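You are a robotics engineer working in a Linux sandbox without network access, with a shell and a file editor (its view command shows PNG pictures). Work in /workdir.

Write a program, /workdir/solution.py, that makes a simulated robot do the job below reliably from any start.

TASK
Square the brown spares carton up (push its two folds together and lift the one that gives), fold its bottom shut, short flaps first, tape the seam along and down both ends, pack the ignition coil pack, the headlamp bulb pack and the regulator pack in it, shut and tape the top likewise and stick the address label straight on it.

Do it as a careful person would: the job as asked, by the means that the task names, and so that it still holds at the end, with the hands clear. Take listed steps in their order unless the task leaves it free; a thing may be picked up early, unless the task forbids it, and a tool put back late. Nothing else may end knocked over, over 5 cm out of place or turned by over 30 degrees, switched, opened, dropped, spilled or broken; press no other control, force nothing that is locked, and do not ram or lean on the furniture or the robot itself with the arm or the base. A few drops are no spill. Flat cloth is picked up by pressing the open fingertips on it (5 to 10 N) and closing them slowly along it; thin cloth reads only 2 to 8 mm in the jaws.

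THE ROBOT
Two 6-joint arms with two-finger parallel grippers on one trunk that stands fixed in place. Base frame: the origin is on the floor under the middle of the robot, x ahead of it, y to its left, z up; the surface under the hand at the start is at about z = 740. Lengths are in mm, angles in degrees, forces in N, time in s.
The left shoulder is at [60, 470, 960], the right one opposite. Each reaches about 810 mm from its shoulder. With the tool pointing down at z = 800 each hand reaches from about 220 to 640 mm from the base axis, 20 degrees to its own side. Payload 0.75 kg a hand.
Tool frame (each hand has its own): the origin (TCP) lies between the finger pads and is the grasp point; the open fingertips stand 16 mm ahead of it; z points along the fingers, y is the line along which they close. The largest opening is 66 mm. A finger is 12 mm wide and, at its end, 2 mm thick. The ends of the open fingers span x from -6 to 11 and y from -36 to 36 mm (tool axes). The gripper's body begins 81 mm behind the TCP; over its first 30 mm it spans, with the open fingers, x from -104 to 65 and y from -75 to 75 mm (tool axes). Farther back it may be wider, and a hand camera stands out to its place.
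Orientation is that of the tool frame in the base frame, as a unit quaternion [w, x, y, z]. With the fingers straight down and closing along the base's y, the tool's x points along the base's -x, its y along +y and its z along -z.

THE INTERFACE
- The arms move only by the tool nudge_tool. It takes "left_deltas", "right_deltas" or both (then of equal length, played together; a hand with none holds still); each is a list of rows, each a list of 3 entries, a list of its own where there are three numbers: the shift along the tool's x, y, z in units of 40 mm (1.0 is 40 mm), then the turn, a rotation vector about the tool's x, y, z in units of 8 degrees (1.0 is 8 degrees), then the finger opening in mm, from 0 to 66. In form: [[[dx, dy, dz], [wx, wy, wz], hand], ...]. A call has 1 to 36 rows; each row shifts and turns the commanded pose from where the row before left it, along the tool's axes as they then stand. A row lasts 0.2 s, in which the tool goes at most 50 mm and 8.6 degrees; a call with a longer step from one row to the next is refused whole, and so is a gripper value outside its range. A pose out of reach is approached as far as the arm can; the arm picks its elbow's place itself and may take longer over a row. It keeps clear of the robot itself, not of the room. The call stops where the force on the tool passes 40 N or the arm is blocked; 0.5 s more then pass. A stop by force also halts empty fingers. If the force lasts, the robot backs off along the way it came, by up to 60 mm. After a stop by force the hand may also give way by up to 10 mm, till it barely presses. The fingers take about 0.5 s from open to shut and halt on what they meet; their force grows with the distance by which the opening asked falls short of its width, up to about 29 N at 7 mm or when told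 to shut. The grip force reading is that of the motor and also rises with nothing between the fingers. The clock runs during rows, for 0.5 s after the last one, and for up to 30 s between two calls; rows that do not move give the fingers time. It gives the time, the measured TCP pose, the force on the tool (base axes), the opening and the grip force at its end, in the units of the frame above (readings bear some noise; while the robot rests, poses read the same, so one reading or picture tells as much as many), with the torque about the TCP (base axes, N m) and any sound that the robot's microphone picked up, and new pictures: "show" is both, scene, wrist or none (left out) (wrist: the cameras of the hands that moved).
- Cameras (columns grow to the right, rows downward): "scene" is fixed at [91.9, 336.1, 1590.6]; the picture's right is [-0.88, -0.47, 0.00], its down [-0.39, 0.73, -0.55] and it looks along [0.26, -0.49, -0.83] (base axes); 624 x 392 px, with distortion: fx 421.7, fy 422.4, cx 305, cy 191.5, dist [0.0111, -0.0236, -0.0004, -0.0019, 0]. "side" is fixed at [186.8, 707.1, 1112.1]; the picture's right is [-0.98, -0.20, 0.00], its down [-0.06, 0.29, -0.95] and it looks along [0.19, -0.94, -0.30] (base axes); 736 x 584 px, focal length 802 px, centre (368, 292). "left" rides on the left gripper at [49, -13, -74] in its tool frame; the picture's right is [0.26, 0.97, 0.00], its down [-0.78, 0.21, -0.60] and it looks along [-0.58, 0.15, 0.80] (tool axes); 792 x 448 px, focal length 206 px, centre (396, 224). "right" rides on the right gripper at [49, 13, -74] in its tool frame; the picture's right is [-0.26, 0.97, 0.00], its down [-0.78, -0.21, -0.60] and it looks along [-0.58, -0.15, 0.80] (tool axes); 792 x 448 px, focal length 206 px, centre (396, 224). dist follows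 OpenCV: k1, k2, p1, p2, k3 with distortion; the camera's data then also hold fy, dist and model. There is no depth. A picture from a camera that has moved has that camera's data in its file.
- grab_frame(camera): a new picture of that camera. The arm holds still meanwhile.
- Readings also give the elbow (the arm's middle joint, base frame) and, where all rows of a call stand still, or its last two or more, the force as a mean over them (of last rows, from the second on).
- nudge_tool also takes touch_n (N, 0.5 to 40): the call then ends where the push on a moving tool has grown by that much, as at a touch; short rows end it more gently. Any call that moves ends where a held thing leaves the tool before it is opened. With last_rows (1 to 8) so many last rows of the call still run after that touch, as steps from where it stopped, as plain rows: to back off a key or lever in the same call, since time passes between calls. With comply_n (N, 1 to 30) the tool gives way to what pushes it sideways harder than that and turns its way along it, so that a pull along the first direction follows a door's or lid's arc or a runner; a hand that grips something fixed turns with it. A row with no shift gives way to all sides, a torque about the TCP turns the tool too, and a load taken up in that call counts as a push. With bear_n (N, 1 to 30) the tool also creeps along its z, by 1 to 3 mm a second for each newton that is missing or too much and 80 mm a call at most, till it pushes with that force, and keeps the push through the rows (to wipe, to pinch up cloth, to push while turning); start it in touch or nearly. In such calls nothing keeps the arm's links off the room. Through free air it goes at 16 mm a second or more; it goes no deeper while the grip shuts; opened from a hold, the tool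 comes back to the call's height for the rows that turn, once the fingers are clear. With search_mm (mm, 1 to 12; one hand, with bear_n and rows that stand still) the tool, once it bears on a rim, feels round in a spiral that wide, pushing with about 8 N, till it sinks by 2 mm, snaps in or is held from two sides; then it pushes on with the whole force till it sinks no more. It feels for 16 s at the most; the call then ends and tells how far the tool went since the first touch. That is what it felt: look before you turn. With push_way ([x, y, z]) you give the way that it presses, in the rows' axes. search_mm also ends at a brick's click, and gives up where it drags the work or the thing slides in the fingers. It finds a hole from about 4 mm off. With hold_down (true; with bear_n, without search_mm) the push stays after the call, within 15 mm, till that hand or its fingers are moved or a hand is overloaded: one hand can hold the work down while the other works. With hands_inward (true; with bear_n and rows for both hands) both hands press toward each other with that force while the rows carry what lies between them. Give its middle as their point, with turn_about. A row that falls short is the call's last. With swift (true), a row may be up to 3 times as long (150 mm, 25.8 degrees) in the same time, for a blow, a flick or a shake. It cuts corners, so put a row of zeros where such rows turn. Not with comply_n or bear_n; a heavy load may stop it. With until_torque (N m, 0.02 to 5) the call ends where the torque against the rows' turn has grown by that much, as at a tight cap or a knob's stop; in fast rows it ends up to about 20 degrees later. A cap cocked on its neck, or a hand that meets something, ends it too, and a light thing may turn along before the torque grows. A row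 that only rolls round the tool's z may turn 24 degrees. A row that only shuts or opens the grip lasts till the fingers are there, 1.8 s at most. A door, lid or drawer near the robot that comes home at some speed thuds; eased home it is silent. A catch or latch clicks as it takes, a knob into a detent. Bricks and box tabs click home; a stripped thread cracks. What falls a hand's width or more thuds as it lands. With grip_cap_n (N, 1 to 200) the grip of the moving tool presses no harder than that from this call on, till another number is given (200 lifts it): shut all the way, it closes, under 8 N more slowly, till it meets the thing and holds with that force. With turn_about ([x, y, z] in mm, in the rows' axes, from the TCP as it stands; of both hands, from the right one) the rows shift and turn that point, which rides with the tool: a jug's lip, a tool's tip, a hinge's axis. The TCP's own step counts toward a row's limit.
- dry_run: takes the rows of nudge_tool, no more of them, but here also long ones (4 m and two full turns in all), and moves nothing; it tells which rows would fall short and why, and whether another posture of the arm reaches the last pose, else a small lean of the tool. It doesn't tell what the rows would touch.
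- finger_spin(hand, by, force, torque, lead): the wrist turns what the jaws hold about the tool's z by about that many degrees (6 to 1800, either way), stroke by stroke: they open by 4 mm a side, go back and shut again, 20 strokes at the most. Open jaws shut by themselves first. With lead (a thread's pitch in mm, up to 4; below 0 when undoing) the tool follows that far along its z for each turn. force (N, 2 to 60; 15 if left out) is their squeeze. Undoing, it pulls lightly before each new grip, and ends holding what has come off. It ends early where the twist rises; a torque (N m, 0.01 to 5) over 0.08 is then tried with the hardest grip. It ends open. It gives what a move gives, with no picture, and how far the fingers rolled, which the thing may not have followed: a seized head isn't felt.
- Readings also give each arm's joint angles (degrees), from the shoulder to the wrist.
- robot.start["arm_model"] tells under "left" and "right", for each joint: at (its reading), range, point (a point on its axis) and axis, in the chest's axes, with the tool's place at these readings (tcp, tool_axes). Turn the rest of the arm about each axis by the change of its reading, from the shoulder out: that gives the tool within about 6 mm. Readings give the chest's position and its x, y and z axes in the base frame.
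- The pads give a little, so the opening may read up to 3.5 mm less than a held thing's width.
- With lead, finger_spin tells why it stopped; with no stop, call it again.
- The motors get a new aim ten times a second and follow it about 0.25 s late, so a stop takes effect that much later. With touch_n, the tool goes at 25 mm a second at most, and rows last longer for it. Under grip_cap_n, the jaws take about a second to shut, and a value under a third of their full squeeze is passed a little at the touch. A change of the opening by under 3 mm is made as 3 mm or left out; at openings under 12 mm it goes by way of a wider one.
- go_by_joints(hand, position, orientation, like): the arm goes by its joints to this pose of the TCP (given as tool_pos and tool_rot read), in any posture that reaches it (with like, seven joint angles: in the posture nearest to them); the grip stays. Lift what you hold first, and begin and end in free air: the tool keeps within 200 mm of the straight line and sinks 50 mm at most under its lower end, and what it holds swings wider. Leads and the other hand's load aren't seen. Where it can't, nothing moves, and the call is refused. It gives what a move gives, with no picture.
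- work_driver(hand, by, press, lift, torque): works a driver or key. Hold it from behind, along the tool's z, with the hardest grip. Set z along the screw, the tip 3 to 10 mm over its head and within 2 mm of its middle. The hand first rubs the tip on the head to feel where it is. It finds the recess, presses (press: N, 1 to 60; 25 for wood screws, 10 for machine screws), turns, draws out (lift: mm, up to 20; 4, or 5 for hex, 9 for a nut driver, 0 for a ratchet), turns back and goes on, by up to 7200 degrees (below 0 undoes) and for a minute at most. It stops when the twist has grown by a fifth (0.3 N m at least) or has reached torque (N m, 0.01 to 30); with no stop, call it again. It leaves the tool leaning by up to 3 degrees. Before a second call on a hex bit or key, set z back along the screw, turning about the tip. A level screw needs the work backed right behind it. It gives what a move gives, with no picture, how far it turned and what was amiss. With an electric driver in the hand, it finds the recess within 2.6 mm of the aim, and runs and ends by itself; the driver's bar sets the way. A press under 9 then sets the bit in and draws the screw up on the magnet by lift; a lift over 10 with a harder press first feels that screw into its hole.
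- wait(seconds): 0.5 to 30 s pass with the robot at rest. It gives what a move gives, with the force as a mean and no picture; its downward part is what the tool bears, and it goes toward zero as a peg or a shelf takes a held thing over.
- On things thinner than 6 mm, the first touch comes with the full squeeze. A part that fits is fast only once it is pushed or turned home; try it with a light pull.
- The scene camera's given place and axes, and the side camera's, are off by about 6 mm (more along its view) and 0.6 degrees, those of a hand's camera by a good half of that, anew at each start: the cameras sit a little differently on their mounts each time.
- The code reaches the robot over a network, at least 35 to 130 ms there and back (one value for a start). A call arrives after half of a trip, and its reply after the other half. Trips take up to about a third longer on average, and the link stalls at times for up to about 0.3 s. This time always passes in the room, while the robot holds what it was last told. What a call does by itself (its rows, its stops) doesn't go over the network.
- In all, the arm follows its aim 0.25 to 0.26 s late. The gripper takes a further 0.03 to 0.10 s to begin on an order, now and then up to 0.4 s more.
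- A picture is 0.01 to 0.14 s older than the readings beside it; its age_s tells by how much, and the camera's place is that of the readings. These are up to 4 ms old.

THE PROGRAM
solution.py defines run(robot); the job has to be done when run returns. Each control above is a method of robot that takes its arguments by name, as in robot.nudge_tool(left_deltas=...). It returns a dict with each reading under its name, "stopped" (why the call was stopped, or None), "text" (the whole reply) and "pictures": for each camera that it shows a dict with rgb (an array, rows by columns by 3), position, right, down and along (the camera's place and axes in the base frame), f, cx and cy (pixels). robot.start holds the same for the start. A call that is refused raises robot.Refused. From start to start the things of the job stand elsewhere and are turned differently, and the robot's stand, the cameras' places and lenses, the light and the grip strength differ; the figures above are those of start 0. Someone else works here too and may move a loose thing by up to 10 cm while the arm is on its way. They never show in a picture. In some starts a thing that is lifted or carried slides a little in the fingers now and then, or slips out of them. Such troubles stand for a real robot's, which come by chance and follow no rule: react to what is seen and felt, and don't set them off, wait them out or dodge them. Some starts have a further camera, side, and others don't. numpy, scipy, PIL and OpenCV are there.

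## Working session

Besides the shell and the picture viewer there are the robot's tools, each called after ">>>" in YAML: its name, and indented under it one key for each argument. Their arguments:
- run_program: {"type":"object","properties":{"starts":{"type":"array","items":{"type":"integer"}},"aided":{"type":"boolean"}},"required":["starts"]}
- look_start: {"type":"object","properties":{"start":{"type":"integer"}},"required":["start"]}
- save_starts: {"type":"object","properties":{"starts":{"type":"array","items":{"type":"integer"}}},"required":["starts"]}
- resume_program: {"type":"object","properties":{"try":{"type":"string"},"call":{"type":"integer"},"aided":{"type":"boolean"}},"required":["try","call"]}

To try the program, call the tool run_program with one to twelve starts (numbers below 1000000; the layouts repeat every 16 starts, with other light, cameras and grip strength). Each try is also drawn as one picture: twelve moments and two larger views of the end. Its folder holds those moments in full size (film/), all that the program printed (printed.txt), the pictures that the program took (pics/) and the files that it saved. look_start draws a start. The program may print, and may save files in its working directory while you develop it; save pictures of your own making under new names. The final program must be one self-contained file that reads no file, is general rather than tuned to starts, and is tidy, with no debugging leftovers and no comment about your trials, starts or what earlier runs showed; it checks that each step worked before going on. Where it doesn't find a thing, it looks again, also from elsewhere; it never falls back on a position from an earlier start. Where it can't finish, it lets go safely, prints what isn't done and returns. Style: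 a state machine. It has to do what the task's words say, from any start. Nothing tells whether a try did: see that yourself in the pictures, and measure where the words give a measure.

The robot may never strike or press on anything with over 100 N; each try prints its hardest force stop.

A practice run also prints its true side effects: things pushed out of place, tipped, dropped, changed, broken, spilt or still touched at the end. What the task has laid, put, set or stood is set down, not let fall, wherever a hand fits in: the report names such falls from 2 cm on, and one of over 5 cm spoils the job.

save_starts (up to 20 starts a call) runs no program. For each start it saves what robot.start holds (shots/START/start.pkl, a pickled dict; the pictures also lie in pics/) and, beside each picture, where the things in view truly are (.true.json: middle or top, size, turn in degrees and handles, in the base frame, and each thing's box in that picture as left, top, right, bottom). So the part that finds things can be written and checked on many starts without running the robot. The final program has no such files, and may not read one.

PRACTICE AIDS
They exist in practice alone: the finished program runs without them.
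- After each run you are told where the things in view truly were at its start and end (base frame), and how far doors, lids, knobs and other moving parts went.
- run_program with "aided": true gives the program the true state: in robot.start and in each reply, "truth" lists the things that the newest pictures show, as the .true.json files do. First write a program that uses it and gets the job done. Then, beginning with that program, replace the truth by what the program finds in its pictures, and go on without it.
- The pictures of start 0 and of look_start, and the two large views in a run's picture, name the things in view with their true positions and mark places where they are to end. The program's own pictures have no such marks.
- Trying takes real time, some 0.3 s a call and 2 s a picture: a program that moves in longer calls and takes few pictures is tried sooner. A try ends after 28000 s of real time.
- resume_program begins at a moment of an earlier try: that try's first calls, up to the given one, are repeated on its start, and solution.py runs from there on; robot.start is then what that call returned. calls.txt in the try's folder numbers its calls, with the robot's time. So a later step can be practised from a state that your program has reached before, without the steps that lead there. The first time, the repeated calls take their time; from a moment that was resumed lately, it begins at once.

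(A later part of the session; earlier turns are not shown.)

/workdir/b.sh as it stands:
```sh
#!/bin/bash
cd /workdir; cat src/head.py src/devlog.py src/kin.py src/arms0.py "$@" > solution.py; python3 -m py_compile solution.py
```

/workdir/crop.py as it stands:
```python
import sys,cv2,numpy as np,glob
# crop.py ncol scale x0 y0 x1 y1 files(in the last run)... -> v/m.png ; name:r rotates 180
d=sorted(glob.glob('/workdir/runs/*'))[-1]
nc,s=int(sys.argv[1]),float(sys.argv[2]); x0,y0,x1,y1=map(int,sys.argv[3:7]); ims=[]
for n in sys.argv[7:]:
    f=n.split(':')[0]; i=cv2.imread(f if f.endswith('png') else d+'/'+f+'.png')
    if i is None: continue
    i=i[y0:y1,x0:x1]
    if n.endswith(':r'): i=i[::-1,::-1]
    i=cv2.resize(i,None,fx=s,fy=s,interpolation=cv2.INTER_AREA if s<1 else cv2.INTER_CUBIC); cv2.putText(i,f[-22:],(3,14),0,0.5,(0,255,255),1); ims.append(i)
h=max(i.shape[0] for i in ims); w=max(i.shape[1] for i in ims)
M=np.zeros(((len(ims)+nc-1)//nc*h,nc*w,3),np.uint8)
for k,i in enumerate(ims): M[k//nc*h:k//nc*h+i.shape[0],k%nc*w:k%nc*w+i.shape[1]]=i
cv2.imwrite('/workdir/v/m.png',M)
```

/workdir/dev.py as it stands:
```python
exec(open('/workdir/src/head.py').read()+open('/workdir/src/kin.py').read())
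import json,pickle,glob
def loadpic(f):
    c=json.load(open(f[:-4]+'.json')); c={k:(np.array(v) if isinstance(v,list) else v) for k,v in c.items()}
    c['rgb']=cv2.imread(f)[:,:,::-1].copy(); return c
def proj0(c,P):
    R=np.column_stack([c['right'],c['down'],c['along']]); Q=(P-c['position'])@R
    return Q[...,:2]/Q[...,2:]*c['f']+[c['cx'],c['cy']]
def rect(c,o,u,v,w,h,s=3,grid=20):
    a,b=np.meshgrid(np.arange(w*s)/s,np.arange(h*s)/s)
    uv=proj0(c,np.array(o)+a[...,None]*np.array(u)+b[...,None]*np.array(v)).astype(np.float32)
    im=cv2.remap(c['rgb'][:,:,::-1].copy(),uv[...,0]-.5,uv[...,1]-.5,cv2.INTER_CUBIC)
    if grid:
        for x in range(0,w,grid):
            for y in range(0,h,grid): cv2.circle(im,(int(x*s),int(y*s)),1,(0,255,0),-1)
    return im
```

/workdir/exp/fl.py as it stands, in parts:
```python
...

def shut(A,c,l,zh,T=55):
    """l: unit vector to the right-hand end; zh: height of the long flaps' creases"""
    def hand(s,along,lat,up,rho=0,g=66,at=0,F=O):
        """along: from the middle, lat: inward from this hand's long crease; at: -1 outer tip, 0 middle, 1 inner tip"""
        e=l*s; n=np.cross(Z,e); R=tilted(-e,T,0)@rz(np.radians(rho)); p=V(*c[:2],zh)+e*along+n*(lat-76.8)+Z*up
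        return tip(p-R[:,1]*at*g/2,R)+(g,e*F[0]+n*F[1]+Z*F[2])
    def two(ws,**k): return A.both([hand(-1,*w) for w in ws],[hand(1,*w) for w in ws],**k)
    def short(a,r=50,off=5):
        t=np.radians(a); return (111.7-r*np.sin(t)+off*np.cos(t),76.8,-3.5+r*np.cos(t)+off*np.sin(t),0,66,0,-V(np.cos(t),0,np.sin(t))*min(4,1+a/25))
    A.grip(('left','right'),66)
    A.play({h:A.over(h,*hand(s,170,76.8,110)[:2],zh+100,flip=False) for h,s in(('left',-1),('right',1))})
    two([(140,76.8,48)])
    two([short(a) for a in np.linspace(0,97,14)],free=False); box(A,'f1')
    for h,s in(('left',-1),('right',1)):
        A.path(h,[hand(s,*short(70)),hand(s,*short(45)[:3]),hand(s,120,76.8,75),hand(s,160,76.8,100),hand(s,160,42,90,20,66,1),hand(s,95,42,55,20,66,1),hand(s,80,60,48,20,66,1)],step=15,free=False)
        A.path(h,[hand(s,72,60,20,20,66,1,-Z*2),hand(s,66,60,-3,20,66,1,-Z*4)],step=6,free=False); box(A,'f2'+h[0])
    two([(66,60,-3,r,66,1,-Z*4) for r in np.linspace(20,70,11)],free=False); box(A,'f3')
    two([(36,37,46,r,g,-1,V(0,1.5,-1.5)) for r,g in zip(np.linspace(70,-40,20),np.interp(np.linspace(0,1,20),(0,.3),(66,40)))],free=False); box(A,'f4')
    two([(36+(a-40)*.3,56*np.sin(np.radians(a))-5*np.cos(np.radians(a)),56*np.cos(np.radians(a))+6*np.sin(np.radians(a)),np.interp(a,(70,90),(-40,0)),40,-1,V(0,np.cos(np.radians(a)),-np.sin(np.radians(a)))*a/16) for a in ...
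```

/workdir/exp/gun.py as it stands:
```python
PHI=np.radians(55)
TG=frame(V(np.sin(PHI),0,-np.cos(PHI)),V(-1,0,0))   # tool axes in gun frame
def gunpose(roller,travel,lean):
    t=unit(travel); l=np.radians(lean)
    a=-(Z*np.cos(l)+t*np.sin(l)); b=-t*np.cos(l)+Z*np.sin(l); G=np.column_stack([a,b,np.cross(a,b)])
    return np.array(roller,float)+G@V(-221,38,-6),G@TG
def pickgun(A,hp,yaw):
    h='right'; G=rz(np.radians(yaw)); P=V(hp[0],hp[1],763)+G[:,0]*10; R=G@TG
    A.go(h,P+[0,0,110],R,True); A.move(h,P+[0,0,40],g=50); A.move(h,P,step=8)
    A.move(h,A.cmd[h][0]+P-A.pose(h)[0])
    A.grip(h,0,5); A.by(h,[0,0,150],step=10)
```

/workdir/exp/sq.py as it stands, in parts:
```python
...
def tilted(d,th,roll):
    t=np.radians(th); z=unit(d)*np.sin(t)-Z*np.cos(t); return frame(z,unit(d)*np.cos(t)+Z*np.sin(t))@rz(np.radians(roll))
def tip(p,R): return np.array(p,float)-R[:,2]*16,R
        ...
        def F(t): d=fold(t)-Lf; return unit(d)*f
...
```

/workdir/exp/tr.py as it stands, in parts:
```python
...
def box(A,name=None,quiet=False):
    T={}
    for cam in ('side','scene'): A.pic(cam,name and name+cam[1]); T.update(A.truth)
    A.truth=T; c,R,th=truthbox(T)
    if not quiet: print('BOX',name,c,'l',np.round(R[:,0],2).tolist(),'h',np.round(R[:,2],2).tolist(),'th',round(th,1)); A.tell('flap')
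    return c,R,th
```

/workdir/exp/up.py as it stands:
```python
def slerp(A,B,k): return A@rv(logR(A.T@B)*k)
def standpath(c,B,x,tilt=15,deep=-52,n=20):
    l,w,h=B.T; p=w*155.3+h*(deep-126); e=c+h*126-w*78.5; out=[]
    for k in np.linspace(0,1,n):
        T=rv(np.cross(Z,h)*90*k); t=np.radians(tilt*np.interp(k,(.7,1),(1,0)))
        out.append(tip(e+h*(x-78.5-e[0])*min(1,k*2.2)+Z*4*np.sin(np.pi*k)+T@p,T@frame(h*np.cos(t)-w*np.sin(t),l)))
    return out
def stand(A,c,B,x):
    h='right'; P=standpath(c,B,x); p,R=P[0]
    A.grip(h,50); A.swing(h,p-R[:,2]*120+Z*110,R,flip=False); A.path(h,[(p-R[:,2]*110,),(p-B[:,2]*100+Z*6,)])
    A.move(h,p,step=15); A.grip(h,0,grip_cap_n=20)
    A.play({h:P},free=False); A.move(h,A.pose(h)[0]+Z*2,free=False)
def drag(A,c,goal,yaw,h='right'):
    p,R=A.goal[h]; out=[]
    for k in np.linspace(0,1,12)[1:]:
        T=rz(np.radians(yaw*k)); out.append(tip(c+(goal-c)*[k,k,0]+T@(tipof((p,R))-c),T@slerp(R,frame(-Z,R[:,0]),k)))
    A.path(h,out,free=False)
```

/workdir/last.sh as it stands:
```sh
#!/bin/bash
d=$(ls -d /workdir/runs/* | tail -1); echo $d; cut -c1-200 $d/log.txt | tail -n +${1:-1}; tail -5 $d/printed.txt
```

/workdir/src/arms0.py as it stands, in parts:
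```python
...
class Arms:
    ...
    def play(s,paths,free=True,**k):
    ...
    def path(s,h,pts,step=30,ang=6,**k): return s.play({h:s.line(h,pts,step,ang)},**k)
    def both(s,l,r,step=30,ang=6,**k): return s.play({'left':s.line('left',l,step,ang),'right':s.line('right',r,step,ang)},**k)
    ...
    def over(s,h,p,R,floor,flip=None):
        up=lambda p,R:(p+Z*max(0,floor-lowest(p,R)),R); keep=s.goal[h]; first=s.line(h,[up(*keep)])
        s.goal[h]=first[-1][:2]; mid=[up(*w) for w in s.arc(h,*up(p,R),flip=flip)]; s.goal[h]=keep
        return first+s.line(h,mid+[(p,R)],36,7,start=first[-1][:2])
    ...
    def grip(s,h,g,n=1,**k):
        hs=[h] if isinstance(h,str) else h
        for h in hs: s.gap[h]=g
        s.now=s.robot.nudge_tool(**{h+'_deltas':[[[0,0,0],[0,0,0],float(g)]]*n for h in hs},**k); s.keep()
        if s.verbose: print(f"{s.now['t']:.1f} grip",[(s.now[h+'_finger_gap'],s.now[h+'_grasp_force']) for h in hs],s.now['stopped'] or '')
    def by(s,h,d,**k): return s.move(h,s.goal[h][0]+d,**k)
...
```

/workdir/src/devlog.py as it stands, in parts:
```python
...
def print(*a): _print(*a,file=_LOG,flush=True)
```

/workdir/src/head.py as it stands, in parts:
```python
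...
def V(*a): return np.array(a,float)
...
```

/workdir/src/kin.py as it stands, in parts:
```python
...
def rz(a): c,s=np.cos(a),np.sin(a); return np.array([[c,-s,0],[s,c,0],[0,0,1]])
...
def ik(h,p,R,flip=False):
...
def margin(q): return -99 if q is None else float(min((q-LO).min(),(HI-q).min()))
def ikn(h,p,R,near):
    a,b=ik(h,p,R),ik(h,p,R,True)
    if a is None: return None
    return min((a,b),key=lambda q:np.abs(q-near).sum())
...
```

View /workdir/v/m.png

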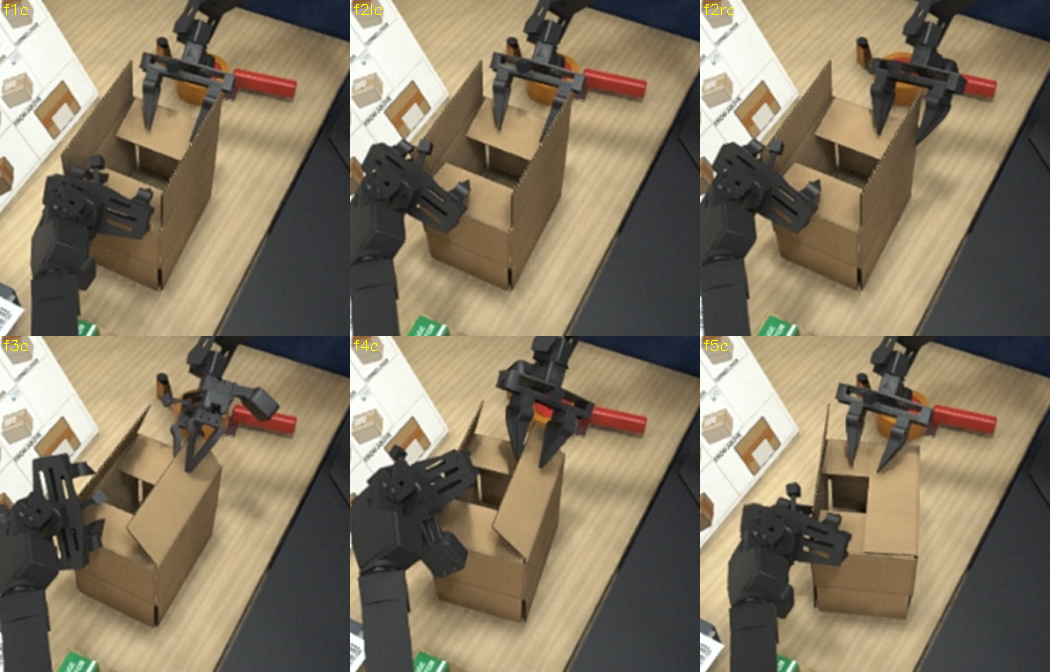

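```bash
cd /workdir
python3 - <<'E'
s=open('exp/fl.py').read()
s=s[:s.index('def shut')]+'''def shut(A,c,l,zh,T=55):
    """l: unit vector to the right-hand end; zh: height of the long flaps' creases"""
    def hand(s,along,lat,up,rho=0,g=66,at=0,F=O,az=0):
        """along: from the middle, lat: inward from this hand's long crease; at: -1 outer tip, 0 middle, 1 inner tip"""
        e=l*s; n=np.cross(e,Z); R=rz(np.radians(az))@tilted(-e,T,0)@rz(np.radians(-rho)); p=V(*c[:2],zh)+e*along+n*(lat-76.8)+Z*up
        return tip(p+R[:,1]*at*g/2,R)+(g,e*F[0]+n*F[1]+Z*F[2])
    def two(ws,**k): return A.both([hand(-1,*w) for w in ws],[hand(1,*w) for w in ws],**k)
    def short(a,r=50,off=5):
        t=np.radians(a); return (111.7-r*np.sin(t)+off*np.cos(t),76.8,-3.5+r*np.cos(t)+off*np.sin(t),0,66,0,-V(np.cos(t),0,np.sin(t))*min(4,1+a/25))
    def long(a,r=54,off=5):
        t=np.radians(a); return r*np.sin(t)-off*np.cos(t),r*np.cos(t)+off*np.sin(t),V(0,np.cos(t),-np.sin(t))*min(6,1+a/14)
    A.grip(('left','right'),66)
    A.play({h:A.over(h,*hand(s,170,76.8,110)[:2],zh+100,flip=False) for h,s in(('left',-1),('right',1))})
    two([(140,76.8,48)])
    two([short(a) for a in np.linspace(0,95,14)],free=False); box(A,'f1')
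    for h,s in(('left',-1),('right',1)):
        A.path(h,[hand(s,*short(70)),hand(s,*short(45)[:3]),hand(s,120,76.8,75),hand(s,160,76.8,100),hand(s,160,42,90,20,66,1),hand(s,95,42,55,20,66,1),hand(s,80,58,48,20,66,1)],step=15,free=False)
        A.path(h,[hand(s,72,58,20,20,66,1,-Z*2),hand(s,64,58,-2,20,66,1,-Z*4)],step=6,free=False)
    h='right'
    A.path(h,[hand(1,64,58+(r-20)/12,-2,r,66,1,V(0,(r-20)/20,-4)) for r in np.linspace(20,70,11)],free=False); box(A,'f2')
    A.path(h,[hand(1,34,39,44,r,g,-1,V(0,2.5,-2)) for r,g in zip(np.linspace(70,-30,16),np.interp(np.linspace(0,1,16),(0,.3),(66,40)))],free=False)
    A.path(h,[hand(1,34+(a-40)*.3,*long(a)[:2],np.interp(a,(40,70),(-30,0)),np.interp(a,(40,60),(40,0)),-1,long(a)[2]) for a in np.linspace(40,90,11)]+[hand(1,49,*long(90)[:2],0,0,0,-Z*10)],free=False); box(A,'f3')
    h='left'
    A.path(h,[hand(-1,80,48,25,20,66,1),hand(-1,160,42,90,20,66,1)],step=15,free=False)
    A.path(h,[hand(-1,160,-35,90,0,0),hand(-1,40,-35,54,0,0)])
    A.path(h,[hand(-1,40,*long(a,54,9)[:2],0,0,0,long(a)[2]) for a in np.linspace(0,90,16)],free=False); box(A,'f4')
'''
open('exp/fl.py','w').write(s)
E
cat > exp/e1.py <<'E'
def run(robot):
    A=Arms(robot); h='right'
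    c,B,th=box(A,'t1'); drag(A,c,V(365,-125,0),-24); box(A,'t2')
    A.grip(h,30); A.by(h,Z*90)
    c,B,th=box(A,'b'); shut(A,c,B[:,0],c[2]+50.5)
E
./b.sh exp/sq.py exp/tr.py exp/up.py exp/fl.py exp/e1.py; rm v/m.png; grep -n " 66\." runs/032_start0/calls.txt
```

```text
45:45 66.0 s nudge_tool
46:46 66.8 s nudge_tool
47:47 66.8 s grab_frame
48:48 66.9 s grab_frame
```

>>> resume_program:
  try: "032_start0"
  call: 48
  aided: true

```text
start 0: the program ran to its end; ended at 123 s after 31 calls; force stops 0; side effects: pk carton back bottom is still touched; pk carton front bottom is still touched; picture: runs/035_start0/film.png
truly, at the start (base frame, mm): brown spares carton middle [387.0, -150.0, 742.0], turned -90.0 degrees; ignition coil pack middle [332.0, 198.0, 770.0], turned -90.0 degrees; brown spares carton inside top [342.0, -150.0, 818.0], turned -90.0 degrees; headlamp bulb pack middle [287.0, 90.0, 771.0], turned -90.0 degrees; regulator pack middle [377.0, 90.0, 767.0], turned -90.0 degrees; address label middle [506.0, 120.0, 815.0], turned -90.0 degrees; small goods board middle [332.0, 130.0, 744.0], turned -90.0 degrees; label feeder middle [532.0, 120.0, 777.0], turned -90.0 degrees; brown spares carton left bottom flap middle [302.0, -115.0, 748.0], turned to 0.0 degrees (shut 90.0, open 0.0); brown spares carton front bottom flap middle [298.0, -150.0, 742.0], turned to 0.0 degrees (shut 90.0, open 0.0); brown spares carton left wall middle [387.0, -115.0, 748.0], turned to 2.0 degrees (shut 90.0, open 0.0); brown spares carton left top flap middle [472.0, -115.0, 748.0], turned to 0.0 degrees (shut 90.0, open 0.0); brown spares carton back bottom flap middle [298.0, -300.0, 751.0], turned to 0.0 degrees (shut 90.0,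 open 0.0); brown spares carton back wall middle [387.0, -300.0, 751.0], turned to 178.0 degrees (shut 90.0, open 0.0); brown spares carton front top flap middle [476.0, -150.0, 742.0], turned to 0.0 degrees (shut 90.0, open 0.0); brown spares carton back top flap middle [476.0, -300.0, 751.0], turned to 0.0 degrees (shut 90.0, open 0.0)
truly, at the end (base frame, mm): brown spares carton middle [322.0, -132.0, 866.0], turned -114.0 degrees; ignition coil pack middle [332.0, 198.0, 770.0], turned -90.0 degrees; brown spares carton inside top [392.0, -162.0, 910.0], turned -114.0 degrees; headlamp bulb pack middle [287.0, 90.0, 771.0], turned -90.0 degrees; regulator pack middle [371.0, 86.0, 767.0], turned -87.0 degrees; address label middle [506.0, 120.0, 815.0], turned -90.0 degrees; brown spares carton right bottom flap middle [363.0, -231.0, 912.0], turned to 90.0 degrees (shut 90.0, open 0.0); brown spares carton front bottom flap middle [345.0, -142.0, 946.0], turned to 39.9 degrees (shut 90.0, open 0.0); brown spares carton back bottom flap middle [427.0, -180.0, 916.0], turned to 90.3 degrees (shut 90.0, open 0.0); brown spares carton right wall middle [347.0, -266.0, 866.0], turned to 89.0 degrees (shut 90.0, open 0.0); brown spares carton left bottom flap middle [421.0, -96.0, 912.0], turned to 90.0 degrees (shut 90.0, open 0.0); brown spares carton back wall middle [462.0, -195.0, 865.0], turned to 91.0 degrees (shut 90.0, open 0.0); brown spares carton left wall middle [437.0, -61.0, 866.0], turned to 89.0 degrees (shut 90.0, open 0.0); brown spares carton back top flap middle [454.0, -192.0, 777.0], turned to 11.8 degrees (shut 90.0, open 0.0); brown spares carton front top flap middle [317.0, -130.0, 778.0], turned to -6.7 degrees (shut 90.0, open 0.0);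 brown spares carton left top flap middle [436.0, -61.0, 781.0], turned to 0.0 degrees (shut 90.0, open 0.0)
truly, parts that move: brown spares carton left bottom flap turns from 90 (shut) to 0 (open) degrees: 0 at the start, 0 to 98.7 on the way, 90 at the end; brown spares carton front bottom flap turns from 90 (shut) to 0 (open) degrees: 0 at the start, 0 to 39.9 on the way, 39.9 at the end; brown spares carton left wall turns from 90 (shut) to 0 (open) degrees: 2 at the start, 2 to 101 on the way, 89 at the end; brown spares carton left top flap turns from 90 (shut) to 0 (open) degrees: 0 at the start, 0 to 0 on the way, 0 at the end; brown spares carton back bottom flap turns from 90 (shut) to 0 (open) degrees: 0 at the start, -8.8 to 90.4 on the way, 90.3 at the end; brown spares carton back wall turns from 90 (shut) to 0 (open) degrees: 178 at the start, 79 to 178 on the way, 91 at the end; brown spares carton front top flap turns from 90 (shut) to 0 (open) degrees: 0 at the start, -6.7 to 1.3 on the way, -6.7 at the end; brown spares carton back top flap turns from 90 (shut) to 0 (open) degrees: 0 at the start, -0.1 to 11.8 on the way, 11.8 at the end
```

```bash
cd /workdir && ./last.sh 4; python3 crop.py 3 1.4 190 30 440 270 bc f1c f2c f3c f4c 2>/dev/null
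```

```text
/workdir/runs/035_start0
69.8 r 448 -134 940 err 2 -4 0 est -1 1 0 g 2.8 
BOX t2 [ 364.  -154.   866.4] l [-0.34, -0.94, 0.0] h [0.0, -0.0, -1.0] th 101.0
   TRUTH back B:3; back T:-0; front B:0; front T:1; left B:0; left T:0; right B:-0
70.9 grip [(29.8, 0.0)] 
72.0 r 444 -129 1025 err -2 1 -6 est 0 -1 4 g 29.8 
BOX b [ 365.1 -152.5  866.2] l [-0.3, -0.95, -0.0] h [0.0, 0.0, -1.0] th 93.9
   TRUTH back B:1; back T:-0; front B:0; left B:0; left T:0; right B:-0
73.3 grip [(65.8, 0.1), (65.8, 0.0)] 
80.3 l 420 20 1032 err 0 -2 -4 est -1 3 1 g 65.8 
80.3 r 308 -328 1035 err -2 -1 0 est 2 3 -3 g 65.8 
81.5 l 412 -9 969 err 0 -2 -5 est -1 2 2 g 65.8 
81.5 r 317 -298 973 err -1 0 -1 est 1 1 -3 g 65.8 
84.8 l 385 -81 918 err -2 1 -6 est 0 2 -1 g 65.8 
84.8 r 342 -222 927 err 0 1 4 est 2 2 -7 g 65.8 
BOX f1 [ 367.1 -143.2  866.3] l [-0.29, -0.96, -0.0] h [-0.0, 0.0, -1.0] th 89.2
   TRUTH back B:1; front B:0; front T:1; left B:95; left T:0; right B:106; right T:-0
90.6 l 341 -55 983 err -3 0 0 est 1 0 1 g 66.0 
93.0 l 336 -70 929 err -3 0 -4 est 0 2 -2 g 66.0 
98.5 r 389 -255 983 err 3 -5 0 est 1 4 -2 g 66.0 
100.9 r 399 -242 942 err 8 -7 8 est 1 9 -14 g 65.6 
103.7 r 380 -223 955 err 8 -6 6 est 0 9 -10 g 65.6 
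BOX f2 [ 362.5 -141.1  866.3] l [-0.31, -0.95, 0.0] h [-0.0, -0.0, -1.0] th 90.8
   TRUTH back B:48; front B:3; front T:0; left B:97; left T:0; right B:101; right T:-0
110.8 r 375 -198 982 err 3 0 4 est -1 3 -1 g 40.6 
114.1 r 368 -214 936 err 0 5 5 est -5 -8 -8 g 0.0 
BOX f3 [ 373.5 -149.3  866.2] l [-0.27, -0.96, -0.0] h [-0.0, 0.0, -1.0] th 88.8
   TRUTH back B:90; front B:1; front T:-3; left B:99; left T:0; right B:90; right T:-0
116.8 l 351 26 1020 err -2 0 -5 est 1 1 2 g 65.8 
119.2 l 273 -67 977 err -2 1 -3 est -1 3 3 g 0.0 
123.2 l 356 -101 962 err -3 -6 27 est 2 -3 -14 g 0.0 
BOX f4 [ 391.7 -163.4  865.5] l [-0.4, -0.92, 0.0] h [-0.01, 0.0, -1.0] th 89.0
   TRUTH back B:90; back T:12; front B:40; front T:-7; left B:90; right B:90; right T:-0
```

View /workdir/v/m.png

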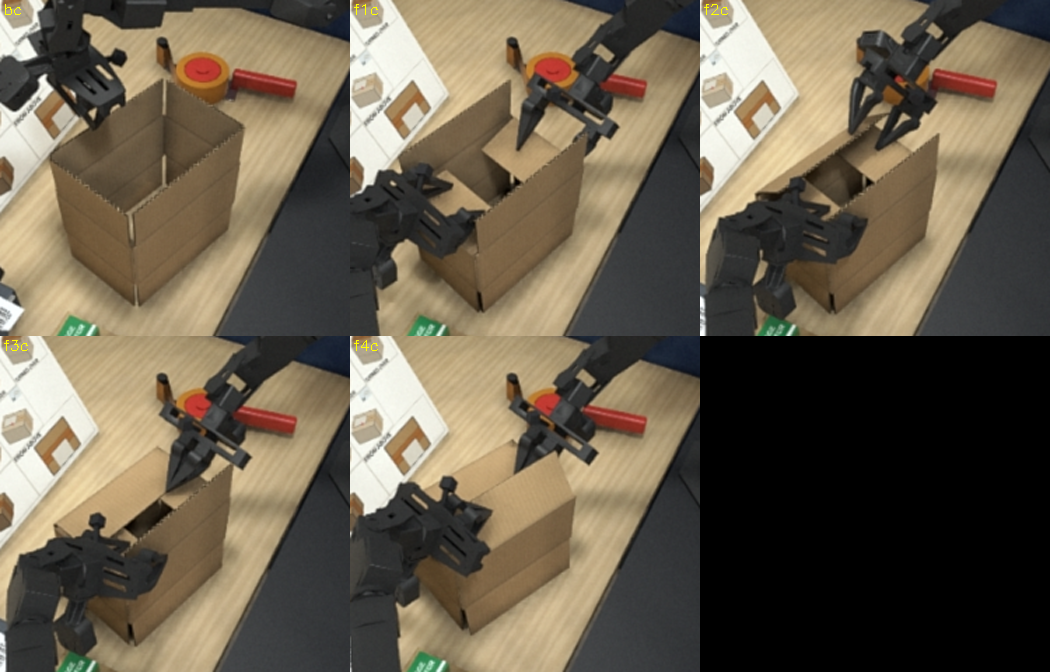

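```bash
cd /workdir && cat > /tmp/t.py <<'E'
import sys; sys.path.insert(0,'/workdir')
from dev import *
exec(open('/workdir/exp/sq.py').read()); exec(open('/workdir/exp/gun.py').read())
def br(h,path):
    o=[]
    for flip in (False,True):
        q=ik(h,*path[0][:2],flip); m=margin(q); s=99; d=0
        for w in path:
            if q is None: break
            s=min(s,abs(q[4])); n=ikn(h,*w[:2],q); m=min(m,margin(n) if n is None or np.abs(n-q).max()<60 else -50); q=n
            d=max(d,np.linalg.norm(w[0]-w[1][:,2]*199.8-[60,-470,960]))
        o.append((round(m),round(s)))
    return o,round(d)
for top in (918,850):
 for c in((370,-150),(420,-200)):
  for psi in (0,22,45,70,90):
    t=rz(np.radians(-psi))@-Y; m=V(*c,top); o=[]
    for l0 in (15,30):
        P=[gunpose(m-t*125+Z*z,t,l0) for z in(-45,-20,15,40)]+[gunpose(m+t*s+Z*12,t,np.interp(s,(-125,125),(l0,50))) for s in np.linspace(-125,125,10)]+[gunpose(m+t*125-Z*45,t,l) for l in(50,60,45,30)]
        o.append(br('right',P))
    print(top,c,psi,o)
print(ik('right',V(338,-582,763),rz(.1)@TG,True),ik('right',V(338,-582,763),rz(.1)@TG,False))
E
python3 /tmp/t.py
```

```text
918 (370, -150) 0 [([(-99, 99), (-99, 99)], 0), ([(-99, 99), (-99, 99)], 616)]
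918 (370, -150) 22 [([(-99, 99), (-99, 99)], 0), ([(11, 92), (-50, 92)], 585)]
918 (370, -150) 45 [([(-99, 99), (-99, 99)], 608), ([(16, 73), (-50, 73)], 549)]
918 (370, -150) 70 [([(-50, 41), (-50, 41)], 605), ([(-50, 39), (-50, 39)], 514)]
918 (370, -150) 90 [([(-50, 45), (-50, 45)], 572), ([(-50, 40), (-50, 40)], 493)]
918 (420, -200) 0 [([(-99, 99), (-99, 99)], 0), ([(-99, 99), (-99, 99)], 617)]
918 (420, -200) 22 [([(-99, 99), (-99, 99)], 0), ([(7, 99), (-50, 99)], 602)]
918 (420, -200) 45 [([(-99, 99), (-99, 99)], 0), ([(18, 80), (-50, 80)], 567)]
918 (420, -200) 70 [([(-99, 86), (-99, 86)], 607), ([(-50, 38), (-50, 38)], 529)]
918 (420, -200) 90 [([(-50, 42), (-50, 42)], 590), ([(-50, 38), (-50, 38)], 505)]
850 (370, -150) 0 [([(-99, 99), (-99, 99)], 0), ([(7, 99), (-50, 99)], 580)]
850 (370, -150) 22 [([(-99, 99), (-99, 99)], 620), ([(21, 83), (-50, 83)], 547)]
850 (370, -150) 45 [([(10, 70), (-50, 70)], 604), ([(10, 64), (-50, 64)], 509)]
850 (370, -150) 70 [([(-50, 29), (-50, 29)], 564), ([(-50, 25), (-50, 25)], 470)]
850 (370, -150) 90 [([(-50, 33), (-50, 33)], 529), ([(-50, 28), (-50, 28)], 447)]
850 (420, -200) 0 [([(-99, 99), (-99, 99)], 0), ([(-1, 99), (-50, 99)], 596)]
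850 (420, -200) 22 [([(-99, 99), (-99, 99)], 0), ([(17, 90), (-50, 90)], 565)]
850 (420, -200) 45 [([(-99, 94), (-99, 94)], 608), ([(22, 72), (-50, 72)], 527)]
850 (420, -200) 70 [([(-50, 24), (-50, 24)], 583), ([(-50, 24), (-50, 24)], 487)]
850 (420, -200) 90 [([(-50, 29), (-50, 29)], 549), ([(-50, 24), (-50, 24)], 460)]
[-48.1  34.3 154.6 -49.4 -60.5  -8.2] [-48.1  34.3 154.6 130.6  60.5 171.8]
```

```bash
cd /workdir; ls; ls exp src; wc -l src/* exp/*
```

```text
__pycache__
b.sh
chk.py
crop.py
dev.py
exp
fitK.py
fitf.py
fitf2.py
fitk.py
last.sh
mont.py
pics
runs
shots
solution.py
src
start0
tools_show.py
up.py
v
exp:
e1.py
e2.py
fl.py
gun.py
sq.py
tr.py
tu.py
up.py

src:
arms0.py
base0.py
devlog.py
head.py
kin.py
  129 src/arms0.py
   36 src/base0.py
    3 src/devlog.py
   21 src/head.py
   37 src/kin.py
    5 exp/e1.py
   19 exp/e2.py
   31 exp/fl.py
   11 exp/gun.py
   31 exp/sq.py
   24 exp/tr.py
   31 exp/tu.py
   17 exp/up.py
  395 total
```

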